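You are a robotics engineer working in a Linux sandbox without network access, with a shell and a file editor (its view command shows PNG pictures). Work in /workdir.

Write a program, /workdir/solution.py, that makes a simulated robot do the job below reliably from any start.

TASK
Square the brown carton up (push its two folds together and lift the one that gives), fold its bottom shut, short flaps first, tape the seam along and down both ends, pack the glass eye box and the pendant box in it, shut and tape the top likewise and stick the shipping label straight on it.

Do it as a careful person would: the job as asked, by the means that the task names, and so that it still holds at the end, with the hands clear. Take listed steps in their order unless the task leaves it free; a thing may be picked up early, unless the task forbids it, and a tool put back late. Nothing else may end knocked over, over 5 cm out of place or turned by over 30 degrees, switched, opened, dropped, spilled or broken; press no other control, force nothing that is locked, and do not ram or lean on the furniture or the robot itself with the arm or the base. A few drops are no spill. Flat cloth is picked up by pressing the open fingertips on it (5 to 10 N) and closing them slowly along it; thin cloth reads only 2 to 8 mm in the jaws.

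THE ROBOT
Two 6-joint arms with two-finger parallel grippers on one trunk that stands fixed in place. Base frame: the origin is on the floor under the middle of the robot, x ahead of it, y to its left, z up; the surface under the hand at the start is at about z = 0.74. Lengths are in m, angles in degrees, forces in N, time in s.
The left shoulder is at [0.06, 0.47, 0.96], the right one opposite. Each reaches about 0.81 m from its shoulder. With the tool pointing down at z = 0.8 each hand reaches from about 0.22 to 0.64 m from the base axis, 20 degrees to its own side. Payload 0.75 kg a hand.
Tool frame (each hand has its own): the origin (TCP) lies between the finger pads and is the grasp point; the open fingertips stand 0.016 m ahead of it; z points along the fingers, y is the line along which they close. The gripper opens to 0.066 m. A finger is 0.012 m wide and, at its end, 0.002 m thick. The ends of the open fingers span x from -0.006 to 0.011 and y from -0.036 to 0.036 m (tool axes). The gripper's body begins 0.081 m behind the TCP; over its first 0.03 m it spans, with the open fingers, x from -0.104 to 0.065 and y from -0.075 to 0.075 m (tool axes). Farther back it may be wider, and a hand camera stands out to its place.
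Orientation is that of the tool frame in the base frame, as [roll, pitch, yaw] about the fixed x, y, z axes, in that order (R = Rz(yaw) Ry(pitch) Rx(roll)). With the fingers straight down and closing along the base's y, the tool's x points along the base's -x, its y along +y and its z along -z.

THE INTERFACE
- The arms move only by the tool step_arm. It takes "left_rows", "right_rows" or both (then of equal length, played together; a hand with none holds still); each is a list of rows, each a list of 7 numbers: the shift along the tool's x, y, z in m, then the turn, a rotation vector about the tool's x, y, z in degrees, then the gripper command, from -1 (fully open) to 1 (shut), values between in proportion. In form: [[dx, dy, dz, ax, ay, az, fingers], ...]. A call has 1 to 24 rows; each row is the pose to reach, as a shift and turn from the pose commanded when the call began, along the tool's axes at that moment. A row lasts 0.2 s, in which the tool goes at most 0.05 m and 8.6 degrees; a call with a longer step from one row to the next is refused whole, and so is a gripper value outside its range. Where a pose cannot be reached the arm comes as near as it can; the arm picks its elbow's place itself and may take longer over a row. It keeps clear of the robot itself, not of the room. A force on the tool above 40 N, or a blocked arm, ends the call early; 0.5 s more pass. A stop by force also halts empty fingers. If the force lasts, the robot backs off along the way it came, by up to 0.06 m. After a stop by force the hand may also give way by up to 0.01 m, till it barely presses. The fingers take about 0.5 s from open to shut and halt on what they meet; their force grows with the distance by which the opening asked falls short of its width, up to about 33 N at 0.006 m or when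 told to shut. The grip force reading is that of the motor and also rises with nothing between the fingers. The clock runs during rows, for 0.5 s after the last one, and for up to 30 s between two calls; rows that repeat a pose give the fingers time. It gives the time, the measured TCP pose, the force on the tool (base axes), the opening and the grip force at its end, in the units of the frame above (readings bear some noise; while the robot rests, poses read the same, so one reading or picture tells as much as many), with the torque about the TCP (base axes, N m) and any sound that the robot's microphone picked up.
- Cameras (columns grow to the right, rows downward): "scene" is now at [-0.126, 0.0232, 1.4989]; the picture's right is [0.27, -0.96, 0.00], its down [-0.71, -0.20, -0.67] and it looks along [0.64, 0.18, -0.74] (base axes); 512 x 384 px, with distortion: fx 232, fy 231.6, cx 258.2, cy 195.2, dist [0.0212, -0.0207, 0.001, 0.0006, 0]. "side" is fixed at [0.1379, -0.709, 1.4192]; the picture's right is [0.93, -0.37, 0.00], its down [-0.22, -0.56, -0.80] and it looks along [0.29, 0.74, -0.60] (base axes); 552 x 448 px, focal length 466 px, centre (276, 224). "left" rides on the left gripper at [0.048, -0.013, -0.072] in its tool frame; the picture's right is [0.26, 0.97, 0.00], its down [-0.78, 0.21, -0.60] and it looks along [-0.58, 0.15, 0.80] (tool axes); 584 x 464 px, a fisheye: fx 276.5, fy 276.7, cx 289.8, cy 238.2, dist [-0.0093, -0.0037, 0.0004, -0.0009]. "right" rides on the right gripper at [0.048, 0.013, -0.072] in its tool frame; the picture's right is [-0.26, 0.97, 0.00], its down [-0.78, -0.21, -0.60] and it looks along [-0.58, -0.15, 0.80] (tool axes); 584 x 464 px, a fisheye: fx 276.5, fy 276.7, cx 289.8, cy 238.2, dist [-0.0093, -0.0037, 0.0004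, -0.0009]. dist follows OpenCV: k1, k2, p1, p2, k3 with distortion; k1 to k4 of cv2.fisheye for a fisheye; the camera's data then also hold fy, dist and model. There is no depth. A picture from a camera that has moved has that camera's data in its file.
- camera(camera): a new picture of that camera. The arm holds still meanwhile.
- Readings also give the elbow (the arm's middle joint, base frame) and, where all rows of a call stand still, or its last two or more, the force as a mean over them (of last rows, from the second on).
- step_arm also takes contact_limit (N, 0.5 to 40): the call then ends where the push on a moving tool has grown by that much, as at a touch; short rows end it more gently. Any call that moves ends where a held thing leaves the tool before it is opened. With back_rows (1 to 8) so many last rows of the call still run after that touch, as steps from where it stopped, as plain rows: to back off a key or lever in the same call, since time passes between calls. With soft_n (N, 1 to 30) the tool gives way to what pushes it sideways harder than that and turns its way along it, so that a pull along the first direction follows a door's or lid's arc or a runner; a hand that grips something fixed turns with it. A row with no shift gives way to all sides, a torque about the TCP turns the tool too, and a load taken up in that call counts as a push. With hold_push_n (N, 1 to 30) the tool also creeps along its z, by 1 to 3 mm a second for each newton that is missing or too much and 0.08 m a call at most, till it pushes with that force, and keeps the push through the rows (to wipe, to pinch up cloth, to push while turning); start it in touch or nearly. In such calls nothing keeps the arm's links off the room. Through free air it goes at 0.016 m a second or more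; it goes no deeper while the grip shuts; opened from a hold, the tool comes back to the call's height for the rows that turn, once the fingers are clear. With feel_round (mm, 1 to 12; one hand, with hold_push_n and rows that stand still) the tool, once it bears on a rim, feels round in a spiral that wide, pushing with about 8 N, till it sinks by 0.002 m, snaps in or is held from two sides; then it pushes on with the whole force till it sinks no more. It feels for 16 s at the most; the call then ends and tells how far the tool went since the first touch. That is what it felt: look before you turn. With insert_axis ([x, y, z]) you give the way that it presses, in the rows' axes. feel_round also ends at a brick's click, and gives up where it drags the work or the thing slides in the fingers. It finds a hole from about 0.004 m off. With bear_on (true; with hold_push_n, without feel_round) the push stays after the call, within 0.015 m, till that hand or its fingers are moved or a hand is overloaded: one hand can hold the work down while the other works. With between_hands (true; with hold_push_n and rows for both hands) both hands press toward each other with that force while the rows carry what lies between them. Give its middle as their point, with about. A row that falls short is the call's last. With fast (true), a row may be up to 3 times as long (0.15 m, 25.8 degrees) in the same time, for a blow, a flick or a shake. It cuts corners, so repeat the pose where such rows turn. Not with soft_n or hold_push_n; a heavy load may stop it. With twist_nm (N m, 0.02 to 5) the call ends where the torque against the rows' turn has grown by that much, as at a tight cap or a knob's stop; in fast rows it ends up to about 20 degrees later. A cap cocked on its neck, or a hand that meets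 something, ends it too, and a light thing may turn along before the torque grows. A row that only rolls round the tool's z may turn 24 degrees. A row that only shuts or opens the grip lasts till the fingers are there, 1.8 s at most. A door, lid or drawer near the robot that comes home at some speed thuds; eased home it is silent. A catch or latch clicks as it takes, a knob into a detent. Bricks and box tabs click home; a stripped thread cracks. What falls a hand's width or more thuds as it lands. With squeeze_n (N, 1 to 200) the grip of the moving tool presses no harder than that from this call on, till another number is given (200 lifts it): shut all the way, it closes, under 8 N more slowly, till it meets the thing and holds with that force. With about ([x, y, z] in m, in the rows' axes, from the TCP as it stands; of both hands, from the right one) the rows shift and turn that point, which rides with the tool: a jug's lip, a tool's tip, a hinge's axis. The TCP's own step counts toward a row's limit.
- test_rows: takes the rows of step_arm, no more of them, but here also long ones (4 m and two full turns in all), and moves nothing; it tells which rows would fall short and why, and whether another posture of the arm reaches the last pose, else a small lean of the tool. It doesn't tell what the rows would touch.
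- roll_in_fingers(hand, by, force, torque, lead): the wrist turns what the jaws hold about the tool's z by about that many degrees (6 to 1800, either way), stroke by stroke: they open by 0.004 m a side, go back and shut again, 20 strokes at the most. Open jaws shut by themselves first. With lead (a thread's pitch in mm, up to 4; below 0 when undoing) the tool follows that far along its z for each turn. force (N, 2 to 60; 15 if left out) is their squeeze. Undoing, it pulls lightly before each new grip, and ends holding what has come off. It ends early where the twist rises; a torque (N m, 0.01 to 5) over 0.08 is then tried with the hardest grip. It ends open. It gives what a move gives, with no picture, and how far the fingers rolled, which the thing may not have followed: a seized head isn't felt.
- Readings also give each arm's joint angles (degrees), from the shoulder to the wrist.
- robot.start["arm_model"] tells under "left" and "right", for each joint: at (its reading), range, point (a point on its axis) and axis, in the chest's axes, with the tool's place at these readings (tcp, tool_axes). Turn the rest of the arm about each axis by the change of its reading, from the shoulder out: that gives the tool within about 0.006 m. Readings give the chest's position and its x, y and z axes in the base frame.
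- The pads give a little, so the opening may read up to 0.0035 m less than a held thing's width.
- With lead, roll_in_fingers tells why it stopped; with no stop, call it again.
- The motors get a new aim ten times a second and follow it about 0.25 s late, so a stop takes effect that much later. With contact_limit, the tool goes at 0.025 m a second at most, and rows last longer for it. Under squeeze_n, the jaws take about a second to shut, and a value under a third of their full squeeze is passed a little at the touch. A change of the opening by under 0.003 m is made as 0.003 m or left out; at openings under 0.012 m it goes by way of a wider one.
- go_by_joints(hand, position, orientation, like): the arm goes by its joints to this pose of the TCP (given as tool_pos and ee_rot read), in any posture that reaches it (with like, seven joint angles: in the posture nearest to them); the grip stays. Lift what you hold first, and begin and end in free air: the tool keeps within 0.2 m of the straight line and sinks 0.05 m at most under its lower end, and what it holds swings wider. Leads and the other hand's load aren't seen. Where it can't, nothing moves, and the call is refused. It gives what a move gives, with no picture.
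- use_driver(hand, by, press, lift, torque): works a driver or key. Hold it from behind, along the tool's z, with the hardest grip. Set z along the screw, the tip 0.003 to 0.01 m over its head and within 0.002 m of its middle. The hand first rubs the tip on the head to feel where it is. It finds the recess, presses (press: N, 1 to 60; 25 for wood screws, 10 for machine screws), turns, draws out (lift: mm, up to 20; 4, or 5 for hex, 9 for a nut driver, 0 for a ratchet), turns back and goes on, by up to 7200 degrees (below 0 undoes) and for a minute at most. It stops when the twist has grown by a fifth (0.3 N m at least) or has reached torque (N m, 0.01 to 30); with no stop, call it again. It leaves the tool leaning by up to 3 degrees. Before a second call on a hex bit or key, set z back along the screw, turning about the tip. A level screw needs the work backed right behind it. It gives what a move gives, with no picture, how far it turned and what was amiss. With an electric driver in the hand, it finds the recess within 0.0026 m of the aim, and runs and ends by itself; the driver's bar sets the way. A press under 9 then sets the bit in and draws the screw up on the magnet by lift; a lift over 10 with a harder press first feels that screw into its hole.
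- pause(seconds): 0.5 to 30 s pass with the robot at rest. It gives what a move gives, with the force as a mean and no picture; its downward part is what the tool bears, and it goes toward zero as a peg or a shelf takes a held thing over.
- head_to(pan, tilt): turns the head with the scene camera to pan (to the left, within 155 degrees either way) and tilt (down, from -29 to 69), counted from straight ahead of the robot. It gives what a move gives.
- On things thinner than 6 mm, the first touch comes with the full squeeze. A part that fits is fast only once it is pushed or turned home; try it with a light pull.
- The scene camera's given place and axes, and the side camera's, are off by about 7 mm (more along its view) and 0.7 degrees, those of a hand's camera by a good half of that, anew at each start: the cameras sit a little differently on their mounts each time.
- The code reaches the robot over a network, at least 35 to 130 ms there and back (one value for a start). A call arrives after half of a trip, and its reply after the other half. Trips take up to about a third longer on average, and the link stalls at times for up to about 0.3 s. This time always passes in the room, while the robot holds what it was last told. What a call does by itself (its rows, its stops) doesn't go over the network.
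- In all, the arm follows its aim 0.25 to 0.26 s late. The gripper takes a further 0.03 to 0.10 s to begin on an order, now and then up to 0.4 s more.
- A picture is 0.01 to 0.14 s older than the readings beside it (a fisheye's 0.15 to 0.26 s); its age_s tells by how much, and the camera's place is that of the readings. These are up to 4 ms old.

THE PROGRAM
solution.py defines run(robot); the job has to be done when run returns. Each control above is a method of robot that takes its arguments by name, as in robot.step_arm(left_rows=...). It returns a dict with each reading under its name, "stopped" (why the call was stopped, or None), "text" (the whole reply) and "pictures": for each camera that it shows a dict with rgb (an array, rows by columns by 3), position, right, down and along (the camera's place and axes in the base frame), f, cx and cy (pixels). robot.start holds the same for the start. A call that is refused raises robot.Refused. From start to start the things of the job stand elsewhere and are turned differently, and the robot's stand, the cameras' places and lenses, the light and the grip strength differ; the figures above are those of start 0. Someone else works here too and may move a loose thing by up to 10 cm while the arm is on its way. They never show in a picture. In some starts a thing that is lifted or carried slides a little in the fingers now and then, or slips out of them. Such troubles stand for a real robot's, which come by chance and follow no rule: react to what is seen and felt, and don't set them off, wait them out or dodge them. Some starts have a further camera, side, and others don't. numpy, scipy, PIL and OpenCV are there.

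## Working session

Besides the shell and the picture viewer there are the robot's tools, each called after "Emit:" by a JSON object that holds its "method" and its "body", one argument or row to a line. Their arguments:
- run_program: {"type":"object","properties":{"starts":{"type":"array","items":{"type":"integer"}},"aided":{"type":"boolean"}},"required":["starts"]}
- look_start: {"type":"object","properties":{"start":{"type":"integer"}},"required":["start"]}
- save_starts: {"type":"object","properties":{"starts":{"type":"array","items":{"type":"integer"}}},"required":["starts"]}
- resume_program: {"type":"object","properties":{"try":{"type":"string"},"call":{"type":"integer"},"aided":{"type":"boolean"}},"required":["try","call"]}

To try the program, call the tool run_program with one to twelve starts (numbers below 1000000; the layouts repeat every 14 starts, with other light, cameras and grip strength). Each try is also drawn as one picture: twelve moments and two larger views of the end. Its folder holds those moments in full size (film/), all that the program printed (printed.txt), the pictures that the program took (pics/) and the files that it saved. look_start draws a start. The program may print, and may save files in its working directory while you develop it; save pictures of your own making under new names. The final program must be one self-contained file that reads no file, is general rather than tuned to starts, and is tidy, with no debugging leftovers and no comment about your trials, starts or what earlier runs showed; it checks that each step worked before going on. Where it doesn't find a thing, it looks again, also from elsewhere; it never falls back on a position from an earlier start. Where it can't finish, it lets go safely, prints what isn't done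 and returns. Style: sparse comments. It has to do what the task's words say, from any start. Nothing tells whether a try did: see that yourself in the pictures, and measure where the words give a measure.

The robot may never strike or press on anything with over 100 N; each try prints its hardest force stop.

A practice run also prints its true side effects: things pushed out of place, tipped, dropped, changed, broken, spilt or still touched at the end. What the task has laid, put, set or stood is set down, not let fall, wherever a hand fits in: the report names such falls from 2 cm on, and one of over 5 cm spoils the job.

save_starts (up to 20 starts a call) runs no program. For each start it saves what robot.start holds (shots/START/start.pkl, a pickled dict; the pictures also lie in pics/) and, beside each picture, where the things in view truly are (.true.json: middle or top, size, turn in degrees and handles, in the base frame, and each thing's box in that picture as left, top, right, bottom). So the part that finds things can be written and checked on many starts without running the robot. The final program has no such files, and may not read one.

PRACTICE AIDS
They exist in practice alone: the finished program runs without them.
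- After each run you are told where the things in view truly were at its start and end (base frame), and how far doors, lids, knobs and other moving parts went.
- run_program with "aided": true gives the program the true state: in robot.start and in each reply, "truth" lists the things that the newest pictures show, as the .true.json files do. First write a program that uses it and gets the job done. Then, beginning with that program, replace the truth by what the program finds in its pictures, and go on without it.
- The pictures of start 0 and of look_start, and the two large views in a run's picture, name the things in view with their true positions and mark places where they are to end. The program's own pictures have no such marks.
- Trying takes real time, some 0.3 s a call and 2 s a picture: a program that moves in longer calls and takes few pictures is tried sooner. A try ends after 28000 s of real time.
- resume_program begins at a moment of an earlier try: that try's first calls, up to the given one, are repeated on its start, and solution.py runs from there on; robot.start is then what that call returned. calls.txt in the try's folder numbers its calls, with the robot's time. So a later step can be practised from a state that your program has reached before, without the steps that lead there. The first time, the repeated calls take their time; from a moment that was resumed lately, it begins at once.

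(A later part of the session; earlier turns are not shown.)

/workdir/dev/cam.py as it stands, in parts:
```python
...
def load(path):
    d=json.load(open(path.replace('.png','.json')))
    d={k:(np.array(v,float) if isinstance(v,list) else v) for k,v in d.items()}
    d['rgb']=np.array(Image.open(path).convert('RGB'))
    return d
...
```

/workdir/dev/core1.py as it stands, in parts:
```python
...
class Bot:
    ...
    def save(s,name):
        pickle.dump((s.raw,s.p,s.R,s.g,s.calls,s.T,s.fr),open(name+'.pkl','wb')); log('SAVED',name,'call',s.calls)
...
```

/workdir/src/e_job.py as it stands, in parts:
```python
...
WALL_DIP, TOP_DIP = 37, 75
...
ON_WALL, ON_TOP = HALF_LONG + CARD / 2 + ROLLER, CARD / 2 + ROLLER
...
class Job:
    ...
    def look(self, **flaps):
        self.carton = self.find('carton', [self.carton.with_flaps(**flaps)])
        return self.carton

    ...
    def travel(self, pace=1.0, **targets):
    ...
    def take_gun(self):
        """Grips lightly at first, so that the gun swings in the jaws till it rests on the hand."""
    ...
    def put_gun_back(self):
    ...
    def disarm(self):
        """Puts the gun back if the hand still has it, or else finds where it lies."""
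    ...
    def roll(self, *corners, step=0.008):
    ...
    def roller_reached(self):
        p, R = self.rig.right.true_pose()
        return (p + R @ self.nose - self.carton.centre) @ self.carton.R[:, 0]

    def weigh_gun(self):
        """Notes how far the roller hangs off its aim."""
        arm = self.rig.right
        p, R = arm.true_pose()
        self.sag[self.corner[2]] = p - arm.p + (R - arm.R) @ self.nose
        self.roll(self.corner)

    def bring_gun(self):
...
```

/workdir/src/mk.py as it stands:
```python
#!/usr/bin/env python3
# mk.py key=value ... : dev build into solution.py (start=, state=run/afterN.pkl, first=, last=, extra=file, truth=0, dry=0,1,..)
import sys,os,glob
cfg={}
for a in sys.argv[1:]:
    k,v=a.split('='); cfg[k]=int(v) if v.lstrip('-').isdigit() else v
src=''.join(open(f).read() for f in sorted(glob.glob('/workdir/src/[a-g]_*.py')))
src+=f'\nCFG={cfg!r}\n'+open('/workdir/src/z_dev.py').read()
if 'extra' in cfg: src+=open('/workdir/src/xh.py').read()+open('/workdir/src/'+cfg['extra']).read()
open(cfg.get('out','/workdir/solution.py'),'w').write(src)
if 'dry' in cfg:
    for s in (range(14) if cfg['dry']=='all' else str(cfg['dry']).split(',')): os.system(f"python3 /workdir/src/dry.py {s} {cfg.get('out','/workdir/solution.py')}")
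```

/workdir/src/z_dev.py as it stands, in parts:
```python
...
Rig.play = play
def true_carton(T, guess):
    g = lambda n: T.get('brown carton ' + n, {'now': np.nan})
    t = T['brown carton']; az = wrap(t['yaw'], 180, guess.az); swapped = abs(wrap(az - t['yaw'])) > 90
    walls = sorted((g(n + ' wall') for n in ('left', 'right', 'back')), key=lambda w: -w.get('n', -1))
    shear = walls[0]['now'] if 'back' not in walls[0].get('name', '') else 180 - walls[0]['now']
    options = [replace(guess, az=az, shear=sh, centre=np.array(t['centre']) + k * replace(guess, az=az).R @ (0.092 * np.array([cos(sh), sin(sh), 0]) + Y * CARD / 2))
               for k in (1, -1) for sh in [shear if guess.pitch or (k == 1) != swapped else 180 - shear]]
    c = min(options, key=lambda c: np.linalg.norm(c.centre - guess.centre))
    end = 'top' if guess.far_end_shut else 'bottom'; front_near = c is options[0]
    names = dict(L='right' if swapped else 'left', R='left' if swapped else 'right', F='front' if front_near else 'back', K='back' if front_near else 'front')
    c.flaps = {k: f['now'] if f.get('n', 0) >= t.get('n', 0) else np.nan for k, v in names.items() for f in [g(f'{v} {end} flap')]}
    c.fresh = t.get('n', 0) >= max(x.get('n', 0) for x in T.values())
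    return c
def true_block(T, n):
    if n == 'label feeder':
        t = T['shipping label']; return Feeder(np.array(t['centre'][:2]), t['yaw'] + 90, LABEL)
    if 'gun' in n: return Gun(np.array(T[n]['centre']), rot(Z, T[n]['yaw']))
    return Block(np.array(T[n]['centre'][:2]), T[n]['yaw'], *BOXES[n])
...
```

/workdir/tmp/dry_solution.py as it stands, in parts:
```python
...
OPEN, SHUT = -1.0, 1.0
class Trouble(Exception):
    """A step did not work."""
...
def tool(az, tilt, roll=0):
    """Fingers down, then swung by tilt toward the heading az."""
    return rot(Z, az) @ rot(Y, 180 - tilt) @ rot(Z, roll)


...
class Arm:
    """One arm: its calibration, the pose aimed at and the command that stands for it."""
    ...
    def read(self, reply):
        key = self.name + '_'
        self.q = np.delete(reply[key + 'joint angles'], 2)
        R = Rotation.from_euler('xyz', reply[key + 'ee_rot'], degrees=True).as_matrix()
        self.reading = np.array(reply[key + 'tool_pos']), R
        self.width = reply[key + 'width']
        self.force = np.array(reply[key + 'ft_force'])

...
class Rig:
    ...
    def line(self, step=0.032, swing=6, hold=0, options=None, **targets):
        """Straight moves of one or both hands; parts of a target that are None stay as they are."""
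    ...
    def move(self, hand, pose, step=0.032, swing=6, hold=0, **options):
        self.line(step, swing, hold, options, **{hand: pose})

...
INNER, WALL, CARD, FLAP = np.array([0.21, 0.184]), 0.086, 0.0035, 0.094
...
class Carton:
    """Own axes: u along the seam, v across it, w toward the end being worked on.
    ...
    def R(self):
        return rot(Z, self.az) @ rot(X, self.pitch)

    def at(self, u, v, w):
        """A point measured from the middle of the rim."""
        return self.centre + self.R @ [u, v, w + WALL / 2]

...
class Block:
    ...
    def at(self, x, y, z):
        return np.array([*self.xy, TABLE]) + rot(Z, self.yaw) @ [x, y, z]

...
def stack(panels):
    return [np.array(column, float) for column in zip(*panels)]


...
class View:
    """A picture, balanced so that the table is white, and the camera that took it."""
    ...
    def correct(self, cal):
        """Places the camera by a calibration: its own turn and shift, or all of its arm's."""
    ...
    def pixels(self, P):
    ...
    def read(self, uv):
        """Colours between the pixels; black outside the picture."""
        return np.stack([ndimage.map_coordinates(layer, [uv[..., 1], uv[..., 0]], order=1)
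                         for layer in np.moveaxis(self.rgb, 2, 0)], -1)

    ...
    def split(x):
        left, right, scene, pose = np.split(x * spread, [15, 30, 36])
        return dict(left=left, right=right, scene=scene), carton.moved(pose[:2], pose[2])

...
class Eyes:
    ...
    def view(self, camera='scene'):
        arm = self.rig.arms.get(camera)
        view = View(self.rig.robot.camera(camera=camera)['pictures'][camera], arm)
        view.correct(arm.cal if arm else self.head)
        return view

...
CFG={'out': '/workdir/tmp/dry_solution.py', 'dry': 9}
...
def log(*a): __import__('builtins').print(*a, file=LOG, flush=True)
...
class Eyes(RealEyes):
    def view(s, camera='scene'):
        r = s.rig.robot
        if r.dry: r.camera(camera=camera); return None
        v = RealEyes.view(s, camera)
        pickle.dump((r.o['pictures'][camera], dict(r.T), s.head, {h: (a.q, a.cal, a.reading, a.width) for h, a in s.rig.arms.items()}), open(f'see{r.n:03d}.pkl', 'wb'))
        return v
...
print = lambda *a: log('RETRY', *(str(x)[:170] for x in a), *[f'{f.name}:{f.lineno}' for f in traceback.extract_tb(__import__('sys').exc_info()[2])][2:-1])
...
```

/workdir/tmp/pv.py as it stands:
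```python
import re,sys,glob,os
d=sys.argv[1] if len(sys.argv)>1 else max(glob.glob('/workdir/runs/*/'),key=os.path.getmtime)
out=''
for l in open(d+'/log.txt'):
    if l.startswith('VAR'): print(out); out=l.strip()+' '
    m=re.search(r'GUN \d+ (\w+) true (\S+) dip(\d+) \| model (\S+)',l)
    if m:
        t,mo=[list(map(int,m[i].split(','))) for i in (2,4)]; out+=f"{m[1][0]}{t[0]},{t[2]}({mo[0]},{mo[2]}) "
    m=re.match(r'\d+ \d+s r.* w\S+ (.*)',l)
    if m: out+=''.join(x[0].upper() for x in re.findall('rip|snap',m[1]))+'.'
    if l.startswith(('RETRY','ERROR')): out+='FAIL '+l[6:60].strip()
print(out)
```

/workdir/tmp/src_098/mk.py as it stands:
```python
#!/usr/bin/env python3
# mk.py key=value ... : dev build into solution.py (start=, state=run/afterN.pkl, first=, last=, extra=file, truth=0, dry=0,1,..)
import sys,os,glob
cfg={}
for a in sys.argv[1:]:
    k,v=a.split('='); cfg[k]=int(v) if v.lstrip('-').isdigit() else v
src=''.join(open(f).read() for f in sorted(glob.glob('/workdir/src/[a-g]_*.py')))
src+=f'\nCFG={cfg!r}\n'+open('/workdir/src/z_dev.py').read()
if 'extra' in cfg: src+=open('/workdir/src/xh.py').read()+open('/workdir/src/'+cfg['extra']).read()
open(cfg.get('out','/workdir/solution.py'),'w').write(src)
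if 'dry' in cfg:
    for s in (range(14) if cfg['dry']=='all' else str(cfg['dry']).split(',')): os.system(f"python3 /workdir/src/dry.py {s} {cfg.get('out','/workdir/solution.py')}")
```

```bash
cd /workdir; ls runs/099_start5/film runs/100_start26/film; python3 -c "
from PIL import Image
import glob
for f in sorted(glob.glob('runs/099_start5/film/*'))[-3:]: print(f, Image.open(f).size)"; cat tmp/pk.py; grep -E "STEP|SEE" runs/099_start5/log.txt | grep -A1 -E "STEP (7|8|16|17)" | cut -c1-60
```

```text
runs/099_start5/film:
00_0s.png
01_540s.png
02_748s.png
03_924s.png
04_1066s.png
05_1085s.png
06_1169s.png
07_1234s.png
08_1313s.png
09_1325s.png
10_1365s.png
11_1439s.png

runs/100_start26/film:
00_0s.png
01_121s.png
02_303s.png
03_755s.png
04_780s.png
05_813s.png
06_834s.png
07_850s.png
08_868s.png
09_889s.png
10_906s.png
11_920s.png
runs/099_start5/film/09_1325s.png (640, 400)
runs/099_start5/film/10_1365s.png (640, 400)
runs/099_start5/film/11_1439s.png (640, 400)
# pk.py cols scale x0,y0,x1,y1 run:n ... -> tmp/m.png
import sys,pickle,numpy as np,cv2
from PIL import Image,ImageDraw
cols,k=int(sys.argv[1]),float(sys.argv[2]); b=list(map(int,sys.argv[3].split(','))); ims=[]
for a in sys.argv[4:]:
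    run,ns=a.split(':')
    for n in ns.split(','):
        p=pickle.load(open(f'/workdir/runs/{run}/see{int(n):03d}.pkl','rb'))[0]; im=np.array(p['rgb'])
        if im.shape[1]==512: im=im[b[1]:b[3],b[0]:b[2]]; im=cv2.resize(im,None,fx=k,fy=k,interpolation=cv2.INTER_CUBIC)
        else: s=(b[2]-b[0])*k/im.shape[1]; im=cv2.resize(im,None,fx=s,fy=s,interpolation=cv2.INTER_AREA)
        im=Image.fromarray(im); ImageDraw.Draw(im).text((3,3),f'{run[9:]}:{n}',fill=(255,0,0)); ims.append(im)
w=max(i.width for i in ims);h=max(i.height for i in ims); W=Image.new('RGB',(w*min(cols,len(ims)),h*((len(ims)+cols-1)//cols)))
for i,m in enumerate(ims): W.paste(m,(i%cols*w,i//cols*h))
W.save('/workdir/tmp/m.png')
STEP 7 tape_half
  SEE 278 r q0.80/0.48 Gun (520,-353,769) y34 | e1,-1 a0.5
--
STEP 8 turn_over
  SEE 380 s q0.98/0.86 (372,-77,877) az-41.3 sh86.8 L97 R95 
--
STEP 16 tape_half
  SEE 705 r q0.80/0.50 Gun (530,-349,769) y37 | e3,1 a0.8
--
STEP 17 take_label
  SEE 748 s q0.88/0.95 Feeder (573,215,740) y15 | e-2,0 a0.3
```

View /workdir/runs/099_start5/film.png

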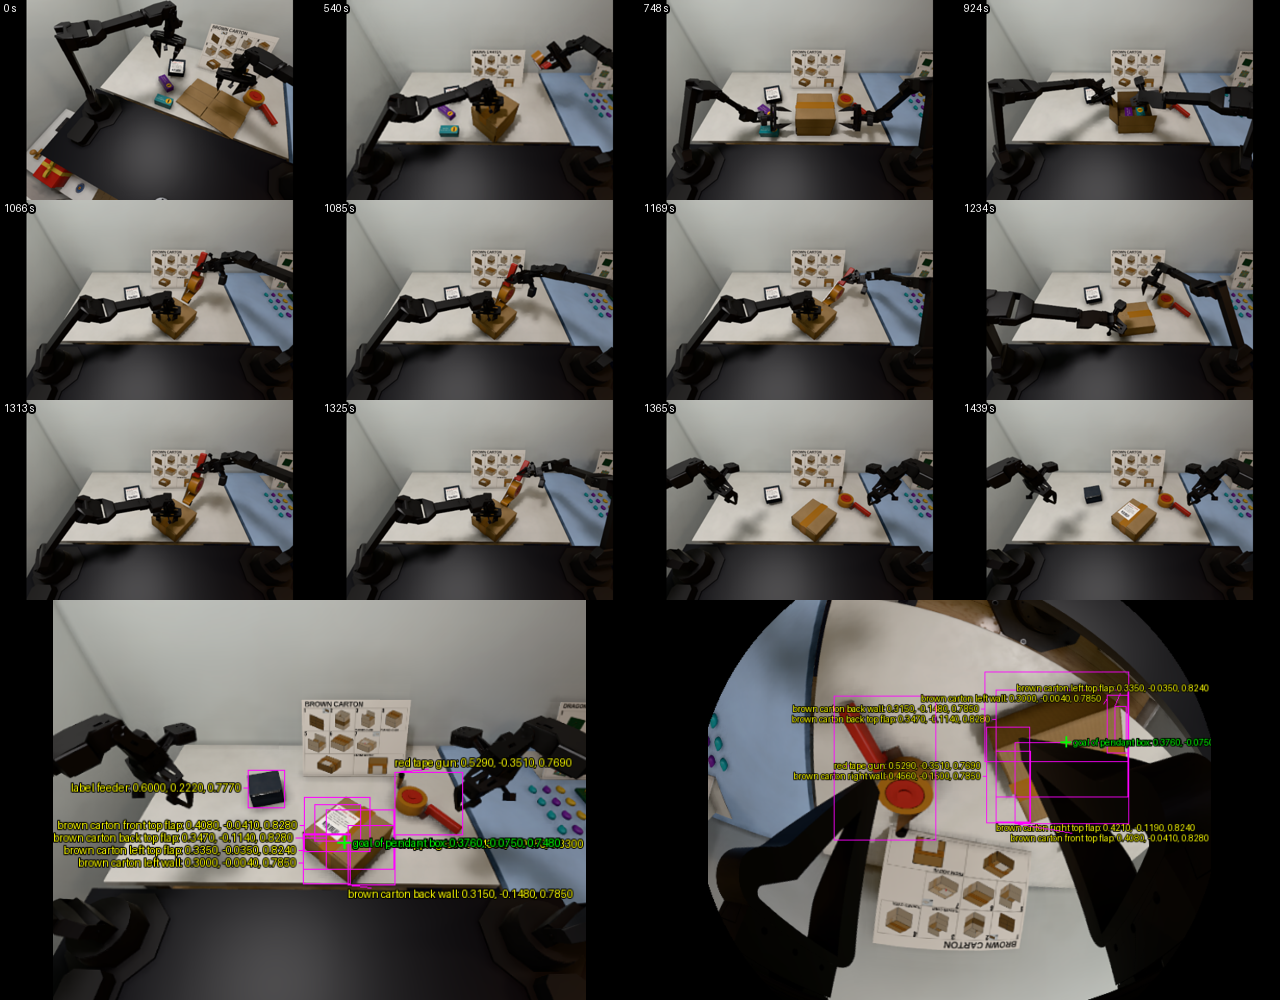

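```bash
cd /workdir/src
cat > x2.py <<'EOF'
def piece(self, dip, pre, start=-0.028):
    rig, pressed = self.rig, ON_WALL - pre
    for w in np.arange(start, start + 0.014, 0.004):
        self.roll((ON_WALL + 0.012, w - 0.008, WALL_DIP), (ON_WALL + 0.005, w, WALL_DIP), step=0.012)
        self.weigh_gun()
        self.roll((ON_WALL + 0.005, w, dip))
        if 'rip' in self.roll((pressed, w, dip), step=0.012): break
    else: raise Trouble('no take')
    self.peek('press'); hop = ON_TOP + 0.017
    wall = min(self.roller_reached(), ON_WALL - 0.005)
    self.roll((pressed, 0.010, dip), step=0.008); self.peek('rim')
    self.roll((wall - 0.018, hop, dip + 3), step=0.005); self.peek('hop'); land = wall - 0.018
    self.roll((land, hop, 47), (land, ON_TOP - 0.011, 55), step=0.005); self.peek('down')
    self.roll((land - 0.015, ON_TOP - 0.013, TOP_DIP), (0.045, ON_TOP - 0.013, TOP_DIP)); self.peek('top')
    self.roll((0.045, ON_TOP + 0.01, TOP_DIP), (0.085, 0.05, TOP_DIP), (0.15, 0.06, TOP_DIP), step=0.012)
    self.roll((ON_WALL + 0.028, 0.035, 55), (ON_WALL + 0.02, -0.03, WALL_DIP), step=0.014)
def extra(job):
    job.take_gun(); job.bring_gun()
    for var in CFG['vars'].split(','):
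        log('VAR', var); dip, pre = map(int, var.split('/'))
        try: piece(job, dip, pre / 1000)
        except Trouble as t:
            log('RETRY', t); job.disarm(); job.look(); job.take_gun(); job.bring_gun()
EOF
sed -i 's/({mo\[0\]},{mo\[2\]}) /({mo[0]},{mo[2]})d{m[3]} /' ../tmp/pv.py
python3 mk.py state=099_start26/after6.pkl first=99 extra=x2.py vars=31/26,31/26,37/34,37/34,31/34,31/34,37/26,37/42,37/42,31/26
```

```text
(no output)
```

Emit:
{"method": "resume_program", "body": {
  "try": "099_start26",
  "call": 397,
  "aided": true
}}

```text
start 26: the program ran to its end; ended at 1076 s after 236 calls; force stops 0; side effects: carton back bottom is still touched; carton front bottom is still touched; parcel gun is still touched; parcel gun does not stay where it was left; picture: runs/101_start26/film.png
truly, at the start (base frame, m): brown carton middle [0.412, -0.028, 0.742], turned -90.0 degrees; glass eye box middle [0.29, 0.163, 0.765], turned -104.0 degrees; brown carton inside top [0.375, -0.028, 0.836], turned -90.0 degrees; pendant box middle [0.4, 0.18, 0.76], turned -93.0 degrees; shipping label middle [0.51, 0.18, 0.815], turned -90.0 degrees; brown carton left bottom flap middle [0.326, -0.015, 0.749], turned to 0.0 degrees (shut 90.0, open 0.0); brown carton front bottom flap middle [0.322, -0.028, 0.742], turned to 0.0 degrees (shut 90.0, open 0.0); brown carton left wall middle [0.412, -0.015, 0.749], turned to 2.0 degrees (shut 90.0, open 0.0); brown carton back bottom flap middle [0.322, -0.212, 0.752], turned to 0.0 degrees (shut 90.0, open 0.0); brown carton back wall middle [0.412, -0.212, 0.752], turned to 178.0 degrees (shut 90.0, open 0.0); brown carton left top flap middle [0.498, -0.015, 0.749], turned to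 0.0 degrees (shut 90.0, open 0.0); label feeder middle [0.536, 0.18, 0.777], turned -90.0 degrees; brown carton front top flap middle [0.502, -0.028, 0.742], turned to 0.0 degrees (shut 90.0, open 0.0); brown carton back top flap middle [0.502, -0.212, 0.752], turned to 0.0 degrees (shut 90.0, open 0.0); red tape gun middle [0.474, -0.426, 0.769], turned 10.0 degrees
truly, at the end (base frame, m): brown carton middle [0.435, -0.008, 0.876], turned 138.0 degrees; glass eye box middle [0.29, 0.163, 0.765], turned -104.0 degrees; brown carton inside top [0.372, -0.078, 0.914], turned 138.0 degrees; pendant box middle [0.4, 0.18, 0.76], turned -93.0 degrees; shipping label middle [0.51, 0.18, 0.815], turned -90.0 degrees; brown carton right bottom flap middle [0.324, -0.037, 0.916], turned to 89.8 degrees (shut 90.0, open 0.0); brown carton right wall middle [0.29, -0.004, 0.876], turned to 88.0 degrees (shut 90.0, open 0.0); brown carton back bottom flap middle [0.336, -0.109, 0.92], turned to 89.3 degrees (shut 90.0, open 0.0); red tape gun middle [0.589, -0.263, 0.937], turned 141.0 degrees; brown carton front bottom flap middle [0.404, -0.043, 0.92], turned to 90.0 degrees (shut 90.0, open 0.0); brown carton back wall middle [0.304, -0.144, 0.876], turned to 92.0 degrees (shut 90.0, open 0.0); brown carton left bottom flap middle [0.415, -0.115, 0.916], turned to 89.8 degrees (shut 90.0, open 0.0); brown carton right top flap middle [0.29, -0.004, 0.79], turned to -0.3 degrees (shut 90.0, open 0.0); brown carton back top flap middle [0.305, -0.143, 0.786], turned to 0.9 degrees (shut 90.0, open 0.0); brown carton left wall middle [0.449, -0.148, 0.876], turned to 88.0 degrees (shut 90.0, open 0.0); brown carton front top flap middle [0.435, -0.008, 0.786], turned to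 -0.1 degrees (shut 90.0, open 0.0)
truly, parts that move: brown carton left bottom flap turns from 90 (shut) to 0 (open) degrees: 0 at the start, 0 to 89.8 on the way, 89.8 at the end; brown carton front bottom flap turns from 90 (shut) to 0 (open) degrees: 0 at the start, 0 to 90 on the way, 90 at the end; brown carton left wall turns from 90 (shut) to 0 (open) degrees: 2 at the start, 2 to 88.5 on the way, 88 at the end; brown carton back bottom flap turns from 90 (shut) to 0 (open) degrees: 0 at the start, 0 to 90.1 on the way, 89.3 at the end; brown carton back wall turns from 90 (shut) to 0 (open) degrees: 178 at the start, 91.5 to 178 on the way, 92 at the end; brown carton left top flap turns from 90 (shut) to 0 (open) degrees: 0 at the start, 0 to 0 on the way, 0 at the end; brown carton front top flap turns from 90 (shut) to 0 (open) degrees: 0 at the start, -0.2 to 0 on the way, -0.1 at the end; brown carton back top flap turns from 90 (shut) to 0 (open) degrees: 0 at the start, 0 to 1 on the way, 0.9 at the end
```

```bash
cd /workdir; python3 tmp/pv.py
```

```text
..............
VAR 31/26 ...R.p120,-39(112,-31)d35 .r120,-11(109,2)d37 R.h105,19(94,32)d38 .d114,6(106,10)d56 .t116,5(87,10)d86 ..
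VAR 31/26 ...R.p119,-39(113,-29)d35 .r120,-12(111,5)d37 .h106,13(96,32)d39 R.d121,-4(111,4)d59 R.t123,-19(82,-6)d90 R..
VAR 37/34 ....S............FAIL no take.....................
VAR 37/34 ...R.p120,-46(106,-32)d44 .r120,-18(102,3)d46 .h107,14(89,33)d47 R.d110,12(104,12)d56 R.t46,13(42,11)d74 S..
VAR 31/34 ...R.p120,-43(109,-29)d37 .r120,-17(105,3)d40 .h110,13(94,33)d41 R.d116,5(104,12)d58 .t116,5(85,11)d87 ..
VAR 31/34 ...R.p120,-44(112,-30)d37 .r120,-24(105,1)d41 .h115,7(98,32)d42 .d120,-16(99,2)d62 R.t122,-16(79,-4)d91 ..
VAR 37/26 .......R.p120,-46(111,-25)d44 .r121,-25(104,7)d48 .h119,2(102,31)d50 .d121,-22(98,3)d63 R.t121,-20(78,-4)d90 R..
VAR 37/42 S................FAIL no take.......................
VAR 37/42 ...R.p120,-52(102,-32)d46 .r120,-25(97,2)d48 .h116,5(92,32)d49 R.d117,5(101,12)d59 .t117,5(85,9)d87 ..
VAR 31/26 ...R.p120,-42(113,-32)d36 .r120,-11(111,2)d37 R.h104,17(95,30)d38 .d110,13(105,15)d54 RR.t46,14(43,13)d74 S..
```

```bash
cd /workdir/src; cat > x2.py <<'EOF'
def piece(self, start=-0.028):
    rig, pressed = self.rig, ON_WALL - 0.026
    for w in np.arange(start, start + 0.014, 0.004):
        self.roll((ON_WALL + 0.012, w - 0.008, WALL_DIP), (ON_WALL + 0.005, w, WALL_DIP), step=0.012)
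        self.weigh_gun()
        if 'rip' in self.roll((pressed, w, WALL_DIP), step=0.012): break
    else: raise Trouble('no take')
    self.peek('press'); hop = ON_TOP + 0.015
    wall = min(self.roller_reached(), ON_WALL - 0.005)
    self.roll((pressed, 0.015, WALL_DIP), step=0.005); self.peek('rim'); job_view(self)
    self.roll((wall - 0.014, hop, 43), (wall - 0.018, hop, 47), step=0.005); self.peek('hop'); land = wall - 0.018
    self.roll((land, ON_TOP - 0.011, 55), step=0.005); self.peek('down')
    self.roll((land - 0.015, ON_TOP - 0.013, TOP_DIP), (0.045, ON_TOP - 0.013, TOP_DIP)); self.peek('top'); job_view(self)
    self.roll((0.045, ON_TOP + 0.01, TOP_DIP), (0.085, 0.05, TOP_DIP), (0.15, 0.06, TOP_DIP), step=0.012)
def job_view(job):
    job.eyes.view('right'); log('VIEW', job.rig.robot.n)
def inspect(job):
    c = job.carton
    job.travel(right=(c.at(0.17, 0, 0.06), c.R @ tool(180, 30), OPEN))
    job.rig.move('right', (c.at(0.15, 0, 0.0), c.R @ tool(180, 35), OPEN), hold=3); job_view(job)
    job.rig.move('right', (c.at(0.13, 0, 0.05), c.R @ tool(180, 10), OPEN), hold=3); job_view(job)
    job.rig.move('right', (c.at(0.17, 0, 0.08), c.R @ tool(180, 30), OPEN))
def extra(job):
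    job.take_gun(); job.bring_gun(); log('VAR A'); piece(job); job.put_gun_back(); inspect(job)
EOF
python3 mk.py state=099_start26/after6.pkl first=99 extra=x2.py
```

```text
(no output)
```

Emit:
{"method": "resume_program", "body": {
  "try": "099_start26",
  "call": 397,
  "aided": true
}}

```text
start 26: the program ran to its end; ended at 795 s after 49 calls; force stops 0; side effects: carton front bottom is still touched; picture: runs/102_start26/film.png
truly, at the start (base frame, m): brown carton middle [0.412, -0.028, 0.742], turned -90.0 degrees; glass eye box middle [0.29, 0.163, 0.765], turned -104.0 degrees; brown carton inside top [0.375, -0.028, 0.836], turned -90.0 degrees; pendant box middle [0.4, 0.18, 0.76], turned -93.0 degrees; shipping label middle [0.51, 0.18, 0.815], turned -90.0 degrees; brown carton left bottom flap middle [0.326, -0.015, 0.749], turned to 0.0 degrees (shut 90.0, open 0.0); brown carton front bottom flap middle [0.322, -0.028, 0.742], turned to 0.0 degrees (shut 90.0, open 0.0); brown carton left wall middle [0.412, -0.015, 0.749], turned to 2.0 degrees (shut 90.0, open 0.0); brown carton back bottom flap middle [0.322, -0.212, 0.752], turned to 0.0 degrees (shut 90.0, open 0.0); brown carton back wall middle [0.412, -0.212, 0.752], turned to 178.0 degrees (shut 90.0, open 0.0); brown carton left top flap middle [0.498, -0.015, 0.749], turned to 0.0 degrees (shut 90.0, open 0.0); label feeder middle [0.536, 0.18, 0.777], turned -90.0 degrees; brown carton front top flap middle [0.502, -0.028, 0.742], turned to 0.0 degrees (shut 90.0, open 0.0); brown carton back top flap middle [0.502, -0.212, 0.752], turned to 0.0 degrees (shut 90.0, open 0.0); red tape gun middle [0.474, -0.426, 0.769], turned 10.0 degrees
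truly, at the end (base frame, m): brown carton middle [0.436, -0.008, 0.876], turned 138.0 degrees; glass eye box middle [0.29, 0.163, 0.765], turned -104.0 degrees; brown carton inside top [0.373, -0.078, 0.914], turned 138.0 degrees; pendant box middle [0.4, 0.18, 0.76], turned -93.0 degrees; shipping label middle [0.51, 0.18, 0.815], turned -90.0 degrees; brown carton right bottom flap middle [0.325, -0.037, 0.916], turned to 89.8 degrees (shut 90.0, open 0.0); brown carton right wall middle [0.291, -0.005, 0.876], turned to 88.4 degrees (shut 90.0, open 0.0); brown carton back bottom flap middle [0.337, -0.11, 0.92], turned to 89.9 degrees (shut 90.0, open 0.0); brown carton front bottom flap middle [0.404, -0.043, 0.92], turned to 90.0 degrees (shut 90.0, open 0.0); brown carton back wall middle [0.306, -0.145, 0.876], turned to 91.6 degrees (shut 90.0, open 0.0); brown carton left bottom flap middle [0.416, -0.116, 0.916], turned to 89.8 degrees (shut 90.0, open 0.0); brown carton left wall middle [0.45, -0.148, 0.876], turned to 88.4 degrees (shut 90.0, open 0.0); brown carton right top flap middle [0.291, -0.005, 0.79], turned to -0.3 degrees (shut 90.0, open 0.0); brown carton back top flap middle [0.306, -0.144, 0.786], turned to 0.9 degrees (shut 90.0, open 0.0); brown carton front top flap middle [0.436, -0.008, 0.786], turned to -0.1 degrees (shut 90.0, open 0.0); brown carton left top flap middle [0.45, -0.148, 0.79], turned to 0.0 degrees (shut 90.0, open 0.0)
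truly, parts that move: brown carton left bottom flap turns from 90 (shut) to 0 (open) degrees: 0 at the start, 0 to 89.8 on the way, 89.8 at the end; brown carton front bottom flap turns from 90 (shut) to 0 (open) degrees: 0 at the start, 0 to 90 on the way, 90 at the end; brown carton left wall turns from 90 (shut) to 0 (open) degrees: 2 at the start, 2 to 88.5 on the way, 88.4 at the end; brown carton back bottom flap turns from 90 (shut) to 0 (open) degrees: 0 at the start, 0 to 90.1 on the way, 89.9 at the end; brown carton back wall turns from 90 (shut) to 0 (open) degrees: 178 at the start, 91.5 to 178 on the way, 91.6 at the end; brown carton left top flap turns from 90 (shut) to 0 (open) degrees: 0 at the start, 0 to 0 on the way, 0 at the end; brown carton front top flap turns from 90 (shut) to 0 (open) degrees: 0 at the start, -0.2 to 0 on the way, -0.1 at the end; brown carton back top flap turns from 90 (shut) to 0 (open) degrees: 0 at the start, 0 to 1 on the way, 0.9 at the end
```

```bash
cd /workdir; python3 tmp/pv.py; V=$(grep VIEW runs/102_start26/log.txt | cut -c6- | tr '\n' ',' | sed 's/,$//'); python3 tmp/pk.py 2 1 0,0,584,464 102_start26:$V
```

```text
..............
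VAR A ..R.p119,-36(112,-31)d40 R.r114,9(104,17)d40 .h106,21(95,29)d50 .d115,6(105,10)d57 .t115,5(87,10)d86 .S..........
```

View /workdir/tmp/m.png

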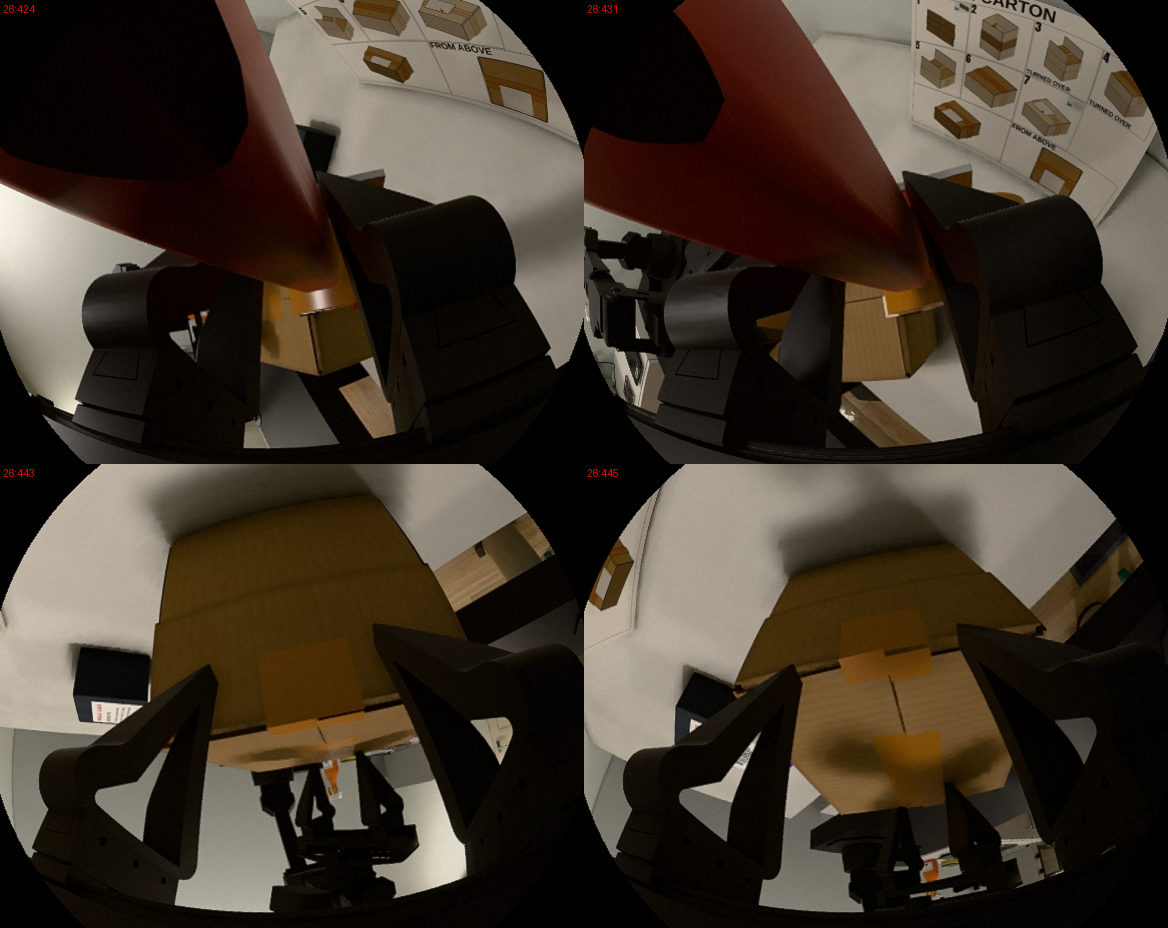

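```bash
cd /workdir/src; cat > x2.py <<'EOF'
def piece(self, stage, start=-0.030):
    rig, pressed = self.rig, ON_WALL - 0.026
    for w in np.arange(start, start + 0.014, 0.004):
        self.roll((ON_WALL + 0.012, w - 0.008, WALL_DIP), (ON_WALL + 0.005, w, WALL_DIP), step=0.012)
        self.weigh_gun()
        if 'rip' in self.roll((pressed, w, WALL_DIP), step=0.012): break
    else: raise Trouble('no take')
    self.peek('press')
    if stage >= 1: w = -0.012 if stage == 1 else 0.004; self.roll((pressed, w, WALL_DIP), step=0.005); self.peek('rim')
    self.roll((ON_WALL + 0.03, w, WALL_DIP), step=0.01)
    self.roll((ON_WALL + 0.028, 0.035, 55), (0.14, 0.10, 68), step=0.012)
def job_view(job):
    job.eyes.view('right'); log('VIEW', job.rig.robot.n)
def inspect(job):
    c = job.carton
    job.travel(right=(c.at(0.17, 0, 0.06), c.R @ tool(180, 30), OPEN))
    job.rig.move('right', (c.at(0.15, 0, 0.0), c.R @ tool(180, 35), OPEN), hold=3); job_view(job)
    job.rig.move('right', (c.at(0.17, 0, 0.08), c.R @ tool(180, 30), OPEN))
def extra(job):
    for stage in (0, 1, 2):
        job.take_gun(); job.bring_gun(); log('VAR', stage); piece(job, stage); job.put_gun_back(); inspect(job)
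EOF
python3 mk.py state=099_start26/after6.pkl first=99 extra=x2.py
cat > ../tmp/wall.py <<'EOF'
# wall.py run n,n : rectified end wall (+u) and top from hand pictures -> tmp/m.png
import sys,pickle,glob,numpy as np,cv2
from PIL import Image,ImageDraw
src=''.join(open(f).read() for f in sorted(glob.glob('/workdir/src/[a-d]_*.py'))); exec(src)
dev=open('/workdir/src/z_dev.py').read(); exec(dev[dev.index('def true_carton'):dev.index('def true_block')])
ims=[]
for a in sys.argv[1:]:
  run,ns=a.split(':')
  for n in ns.split(','):
    pic,T,head,arms=pickle.load(open(f'/workdir/runs/{run}/see{int(n):03d}.pkl','rb'))
    arm=Arm('right'); arm.q,arm.cal,arm.reading,arm.width=arms['right']
    v=View(pic,arm); v.correct(arm.cal); t=T['brown carton']
    c=true_carton(T,Carton(np.array([*TAPE]+[t['centre'][2]]) if (TAPE:=(0.375,-0.075)) else 0,-43.5))
    s,vv=np.mgrid[0.06:-0.09:-0.0005,-0.05:0.05:0.0005]
    P=np.where((s<0)[...,None],np.stack([0*s+0.1085,vv,s],-1),np.stack([0.1085-s,vv,0*s+0.00175],-1))
    rgb=v.read(v.pixels(c.centre+(P+[0,0,WALL/2])@c.R.T)); im=Image.fromarray(np.uint8(np.clip(rgb/np.percentile(rgb,98),0,1)*255)); d=ImageDraw.Draw(im)
    for k in range(-80,60,20): d.line([(0,120-2*k),(12,120-2*k)],fill=(0,0,255)); d.text((14,115-2*k),str(k),fill=(0,0,255))
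    d.text((120,3),f'{run[9:]}:{n}',fill=(255,0,0)); ims.append(im)
cols=min(6,len(ims)); W=Image.new('RGB',(202*cols,302*((len(ims)+cols-1)//cols)))
for i,m in enumerate(ims): W.paste(m,(i%cols*202,i//cols*302))
W.save('/workdir/tmp/m.png')
EOF
```

```text
(no output)
```

Emit:
{"method": "resume_program", "body": {
  "try": "099_start26",
  "call": 397,
  "aided": true
}}

```text
start 26: the program ran to its end; ended at 948 s after 120 calls; force stops 0; side effects: carton front bottom is still touched; picture: runs/103_start26/film.png
truly, at the start (base frame, m): brown carton middle [0.412, -0.028, 0.742], turned -90.0 degrees; glass eye box middle [0.29, 0.163, 0.765], turned -104.0 degrees; brown carton inside top [0.375, -0.028, 0.836], turned -90.0 degrees; pendant box middle [0.4, 0.18, 0.76], turned -93.0 degrees; shipping label middle [0.51, 0.18, 0.815], turned -90.0 degrees; brown carton left bottom flap middle [0.326, -0.015, 0.749], turned to 0.0 degrees (shut 90.0, open 0.0); brown carton front bottom flap middle [0.322, -0.028, 0.742], turned to 0.0 degrees (shut 90.0, open 0.0); brown carton left wall middle [0.412, -0.015, 0.749], turned to 2.0 degrees (shut 90.0, open 0.0); brown carton back bottom flap middle [0.322, -0.212, 0.752], turned to 0.0 degrees (shut 90.0, open 0.0); brown carton back wall middle [0.412, -0.212, 0.752], turned to 178.0 degrees (shut 90.0, open 0.0); brown carton left top flap middle [0.498, -0.015, 0.749], turned to 0.0 degrees (shut 90.0, open 0.0); label feeder middle [0.536, 0.18, 0.777], turned -90.0 degrees; brown carton front top flap middle [0.502, -0.028, 0.742], turned to 0.0 degrees (shut 90.0, open 0.0); brown carton back top flap middle [0.502, -0.212, 0.752], turned to 0.0 degrees (shut 90.0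, open 0.0); red tape gun middle [0.474, -0.426, 0.769], turned 10.0 degrees
truly, at the end (base frame, m): brown carton middle [0.436, -0.008, 0.876], turned 138.0 degrees; glass eye box middle [0.29, 0.163, 0.765], turned -104.0 degrees; brown carton inside top [0.373, -0.078, 0.914], turned 138.0 degrees; pendant box middle [0.4, 0.18, 0.76], turned -93.0 degrees; shipping label middle [0.51, 0.18, 0.815], turned -90.0 degrees; brown carton right bottom flap middle [0.326, -0.037, 0.916], turned to 89.8 degrees (shut 90.0, open 0.0); brown carton right wall middle [0.292, -0.005, 0.876], turned to 88.3 degrees (shut 90.0, open 0.0); brown carton back bottom flap middle [0.337, -0.11, 0.92], turned to 89.5 degrees (shut 90.0, open 0.0); brown carton front bottom flap middle [0.405, -0.043, 0.92], turned to 90.0 degrees (shut 90.0, open 0.0); brown carton back wall middle [0.306, -0.145, 0.876], turned to 91.7 degrees (shut 90.0, open 0.0); brown carton left wall middle [0.45, -0.148, 0.876], turned to 88.3 degrees (shut 90.0, open 0.0); brown carton left bottom flap middle [0.416, -0.116, 0.916], turned to 89.8 degrees (shut 90.0, open 0.0); brown carton right top flap middle [0.292, -0.005, 0.79], turned to -0.3 degrees (shut 90.0, open 0.0); brown carton back top flap middle [0.306, -0.144, 0.786], turned to 0.7 degrees (shut 90.0, open 0.0); brown carton front top flap middle [0.436, -0.008, 0.786], turned to 0.1 degrees (shut 90.0, open 0.0); brown carton left top flap middle [0.45, -0.148, 0.79], turned to 0.0 degrees (shut 90.0, open 0.0)
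truly, parts that move: brown carton left bottom flap turns from 90 (shut) to 0 (open) degrees: 0 at the start, 0 to 89.8 on the way, 89.8 at the end; brown carton front bottom flap turns from 90 (shut) to 0 (open) degrees: 0 at the start, 0 to 90 on the way, 90 at the end; brown carton left wall turns from 90 (shut) to 0 (open) degrees: 2 at the start, 2 to 88.5 on the way, 88.3 at the end; brown carton back bottom flap turns from 90 (shut) to 0 (open) degrees: 0 at the start, 0 to 90.1 on the way, 89.5 at the end; brown carton back wall turns from 90 (shut) to 0 (open) degrees: 178 at the start, 91.5 to 178 on the way, 91.7 at the end; brown carton left top flap turns from 90 (shut) to 0 (open) degrees: 0 at the start, 0 to 0 on the way, 0 at the end; brown carton front top flap turns from 90 (shut) to 0 (open) degrees: 0 at the start, -0.2 to 0.1 on the way, 0.1 at the end; brown carton back top flap turns from 90 (shut) to 0 (open) degrees: 0 at the start, 0 to 1 on the way, 0.7 at the end
```

```bash
cd /workdir; python3 tmp/pv.py; V=$(grep VIEW runs/103_start26/log.txt | cut -c6- | tr '\n' ',' | sed 's/,$//'); python3 tmp/wall.py 103_start26:$V 102_start26:443
```

```text
............
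VAR 0 ..R.p121,-42(110,-33)d41 .S...........................
VAR 1 .....R.p119,-39(109,-29)d43 .r120,-31(106,-17)d44 .S........................
VAR 2 ..R.p120,-38(112,-35)d41 .r120,-9(110,-3)d42 .S..........
```

View /workdir/tmp/m.png

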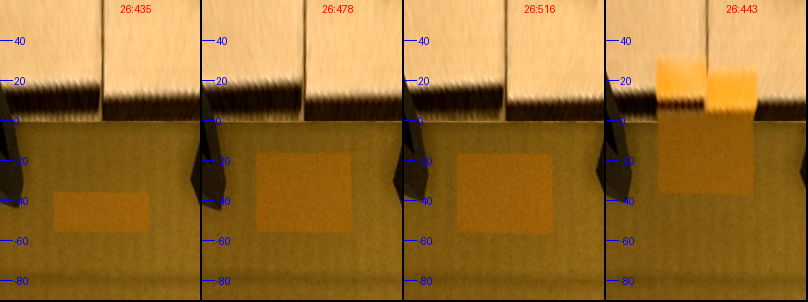

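```bash
cd /workdir
ls runs/089*/pics | head; ls tmp | grep -i -E "leaf|lf"; python3 - <<'EOF'
import pickle,numpy as np,cv2
from PIL import Image
p=pickle.load(open('runs/102_start26/see431.pkl','rb'))[0]; im=np.array(p['rgb'])[0:215,315:584]
Image.fromarray(cv2.resize(np.uint8(np.clip(im*1.5,0,255)),None,fx=3.5,fy=3.5,interpolation=cv2.INTER_CUBIC)).save('tmp/m.png')
EOF
```

```text
638_right.json
638_right.png
641_right.json
641_right.png
645_left.json
645_left.png
647_left.json
647_left.png
```

View /workdir/tmp/m.png

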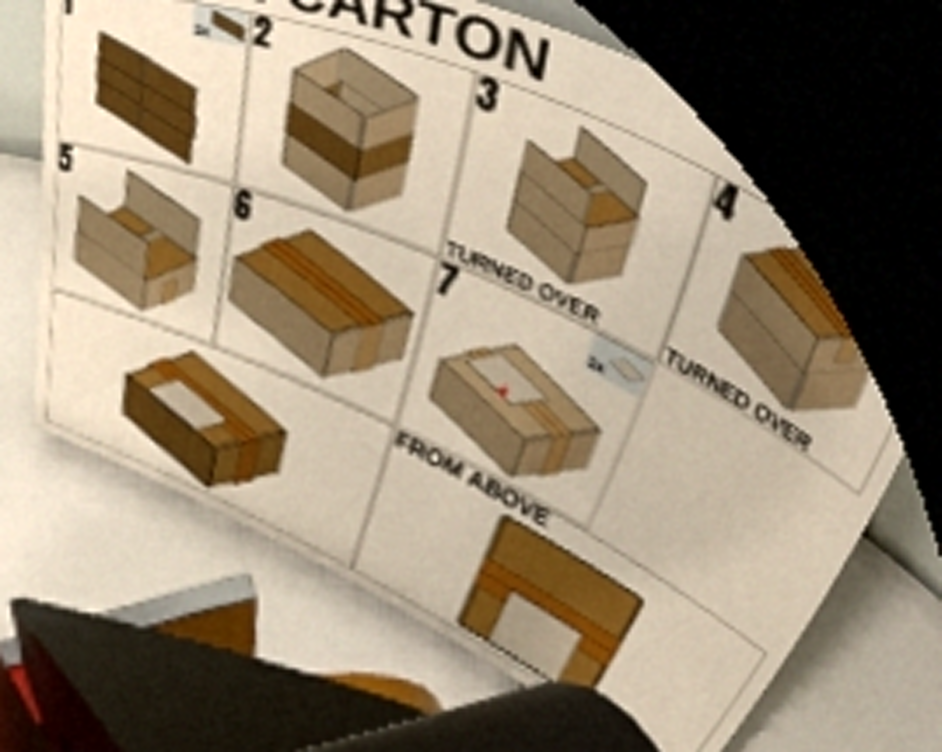

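```bash
cd /workdir/src; cat > x2.py <<'EOF'
def piece(self, taps, pre=0.026):
    rig, pressed = self.rig, ON_WALL - pre
    w = taps[0]
    self.roll((ON_WALL + 0.012, w - 0.008, WALL_DIP), (ON_WALL + 0.005, w, WALL_DIP), step=0.012)
    self.weigh_gun()
    for w in taps:
        self.roll((ON_WALL + 0.005, self.corner[1], WALL_DIP), (ON_WALL + 0.005, w, WALL_DIP), step=0.012)
        self.roll((pressed, w, WALL_DIP), step=0.012); self.peek('press')
    wall = min(self.roller_reached(), ON_WALL - 0.005); hop = ON_TOP + 0.012; land = wall - 0.019
    self.roll((ON_WALL + 0.003, w, WALL_DIP), (ON_WALL, hop, 43), (land, hop, 47)); self.peek('hop')
    self.roll((land, ON_TOP - 0.011, 55), step=0.005); self.peek('down')
    self.roll((land - 0.015, ON_TOP - 0.013, TOP_DIP), (0.045, ON_TOP - 0.013, TOP_DIP)); self.peek('top')
    self.roll((0.045, ON_TOP + 0.01, TOP_DIP), (0.085, 0.05, TOP_DIP), (0.15, 0.06, TOP_DIP), step=0.012)
def job_view(job):
    job.eyes.view('right'); log('VIEW', job.rig.robot.n)
def inspect(job):
    c = job.carton
    job.travel(right=(c.at(0.17, 0, 0.06), c.R @ tool(180, 30), OPEN))
    job.rig.move('right', (c.at(0.15, 0, 0.02), c.R @ tool(180, 25), OPEN), hold=3); job_view(job)
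    job.rig.move('right', (c.at(0.17, 0, 0.08), c.R @ tool(180, 30), OPEN))
def extra(job):
    job.take_gun(); job.bring_gun(); log('VAR back'); piece(job, (-0.022, -0.040, -0.020, 0.0)); job.put_gun_back(); inspect(job)
    job.take_gun(); job.bring_gun()
    for taps, pre in (((-0.033, -0.02, 0), 0.026), ((-0.033, -0.02, 0), 0.020), ((-0.033, -0.02, 0), 0.020), ((-0.024, 0), 0.015), ((-0.024, 0), 0.026)):
        log('VAR', taps, pre); piece(job, taps, pre)
        job.roll((ON_WALL + 0.028, 0.035, 55), (ON_WALL + 0.02, -0.03, WALL_DIP), step=0.014)
    job.roll((ON_WALL + 0.028, 0.035, 55), (0.14, 0.10, 68), step=0.012); job.put_gun_back(); inspect(job)
EOF
python3 mk.py state=099_start26/after6.pkl first=99 extra=x2.py
```

```text
(no output)
```

Emit:
{"method": "resume_program", "body": {
  "try": "099_start26",
  "call": 397,
  "aided": true
}}

```text
start 26: the program ran to its end; ended at 993 s after 178 calls; force stops 0; side effects: carton front bottom is still touched; picture: runs/104_start26/film.png
truly, at the start (base frame, m): brown carton middle [0.412, -0.028, 0.742], turned -90.0 degrees; glass eye box middle [0.29, 0.163, 0.765], turned -104.0 degrees; brown carton inside top [0.375, -0.028, 0.836], turned -90.0 degrees; pendant box middle [0.4, 0.18, 0.76], turned -93.0 degrees; shipping label middle [0.51, 0.18, 0.815], turned -90.0 degrees; brown carton left bottom flap middle [0.326, -0.015, 0.749], turned to 0.0 degrees (shut 90.0, open 0.0); brown carton front bottom flap middle [0.322, -0.028, 0.742], turned to 0.0 degrees (shut 90.0, open 0.0); brown carton left wall middle [0.412, -0.015, 0.749], turned to 2.0 degrees (shut 90.0, open 0.0); brown carton back bottom flap middle [0.322, -0.212, 0.752], turned to 0.0 degrees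 (shut 90.0, open 0.0); brown carton back wall middle [0.412, -0.212, 0.752], turned to 178.0 degrees (shut 90.0, open 0.0); brown carton left top flap middle [0.498, -0.015, 0.749], turned to 0.0 degrees (shut 90.0, open 0.0); label feeder middle [0.536, 0.18, 0.777], turned -90.0 degrees; brown carton front top flap middle [0.502, -0.028, 0.742], turned to 0.0 degrees (shut 90.0, open 0.0); brown carton back top flap middle [0.502, -0.212, 0.752], turned to 0.0 degrees (shut 90.0, open 0.0); red tape gun middle [0.474, -0.426, 0.769], turned 10.0 degrees
truly, at the end (base frame, m): brown carton middle [0.436, -0.008, 0.876], turned 138.0 degrees; glass eye box middle [0.29, 0.163, 0.765], turned -104.0 degrees; brown carton inside top [0.373, -0.078, 0.914], turned 138.0 degrees; pendant box middle [0.4, 0.18, 0.76], turned -93.0 degrees; shipping label middle [0.51, 0.18, 0.815], turned -90.0 degrees; brown carton right bottom flap middle [0.325, -0.037, 0.916], turned to 89.8 degrees (shut 90.0, open 0.0); brown carton right wall middle [0.291, -0.005, 0.876], turned to 88.3 degrees (shut 90.0, open 0.0); brown carton back bottom flap middle [0.337, -0.11, 0.92], turned to 89.5 degrees (shut 90.0, open 0.0); brown carton front bottom flap middle [0.404, -0.043, 0.92], turned to 90.1 degrees (shut 90.0, open 0.0); brown carton back wall middle [0.305, -0.145, 0.876], turned to 91.7 degrees (shut 90.0, open 0.0); brown carton left bottom flap middle [0.416, -0.116, 0.916], turned to 89.8 degrees (shut 90.0, open 0.0); brown carton left wall middle [0.45, -0.148, 0.876], turned to 88.3 degrees (shut 90.0, open 0.0); brown carton right top flap middle [0.291, -0.004, 0.79], turned to -0.3 degrees (shut 90.0, open 0.0); brown carton back top flap middle [0.306, -0.144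, 0.786], turned to 0.7 degrees (shut 90.0, open 0.0); brown carton front top flap middle [0.436, -0.008, 0.786], turned to 0.1 degrees (shut 90.0, open 0.0); brown carton left top flap middle [0.45, -0.148, 0.79], turned to 0.0 degrees (shut 90.0, open 0.0)
truly, parts that move: brown carton left bottom flap turns from 90 (shut) to 0 (open) degrees: 0 at the start, 0 to 89.8 on the way, 89.8 at the end; brown carton front bottom flap turns from 90 (shut) to 0 (open) degrees: 0 at the start, 0 to 90.1 on the way, 90.1 at the end; brown carton left wall turns from 90 (shut) to 0 (open) degrees: 2 at the start, 2 to 88.5 on the way, 88.3 at the end; brown carton back bottom flap turns from 90 (shut) to 0 (open) degrees: 0 at the start, 0 to 90.1 on the way, 89.5 at the end; brown carton back wall turns from 90 (shut) to 0 (open) degrees: 178 at the start, 91.5 to 178 on the way, 91.7 at the end; brown carton left top flap turns from 90 (shut) to 0 (open) degrees: 0 at the start, 0 to 0 on the way, 0 at the end; brown carton front top flap turns from 90 (shut) to 0 (open) degrees: 0 at the start, -0.2 to 0.1 on the way, 0.1 at the end; brown carton back top flap turns from 90 (shut) to 0 (open) degrees: 0 at the start, 0 to 1 on the way, 0.7 at the end
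```

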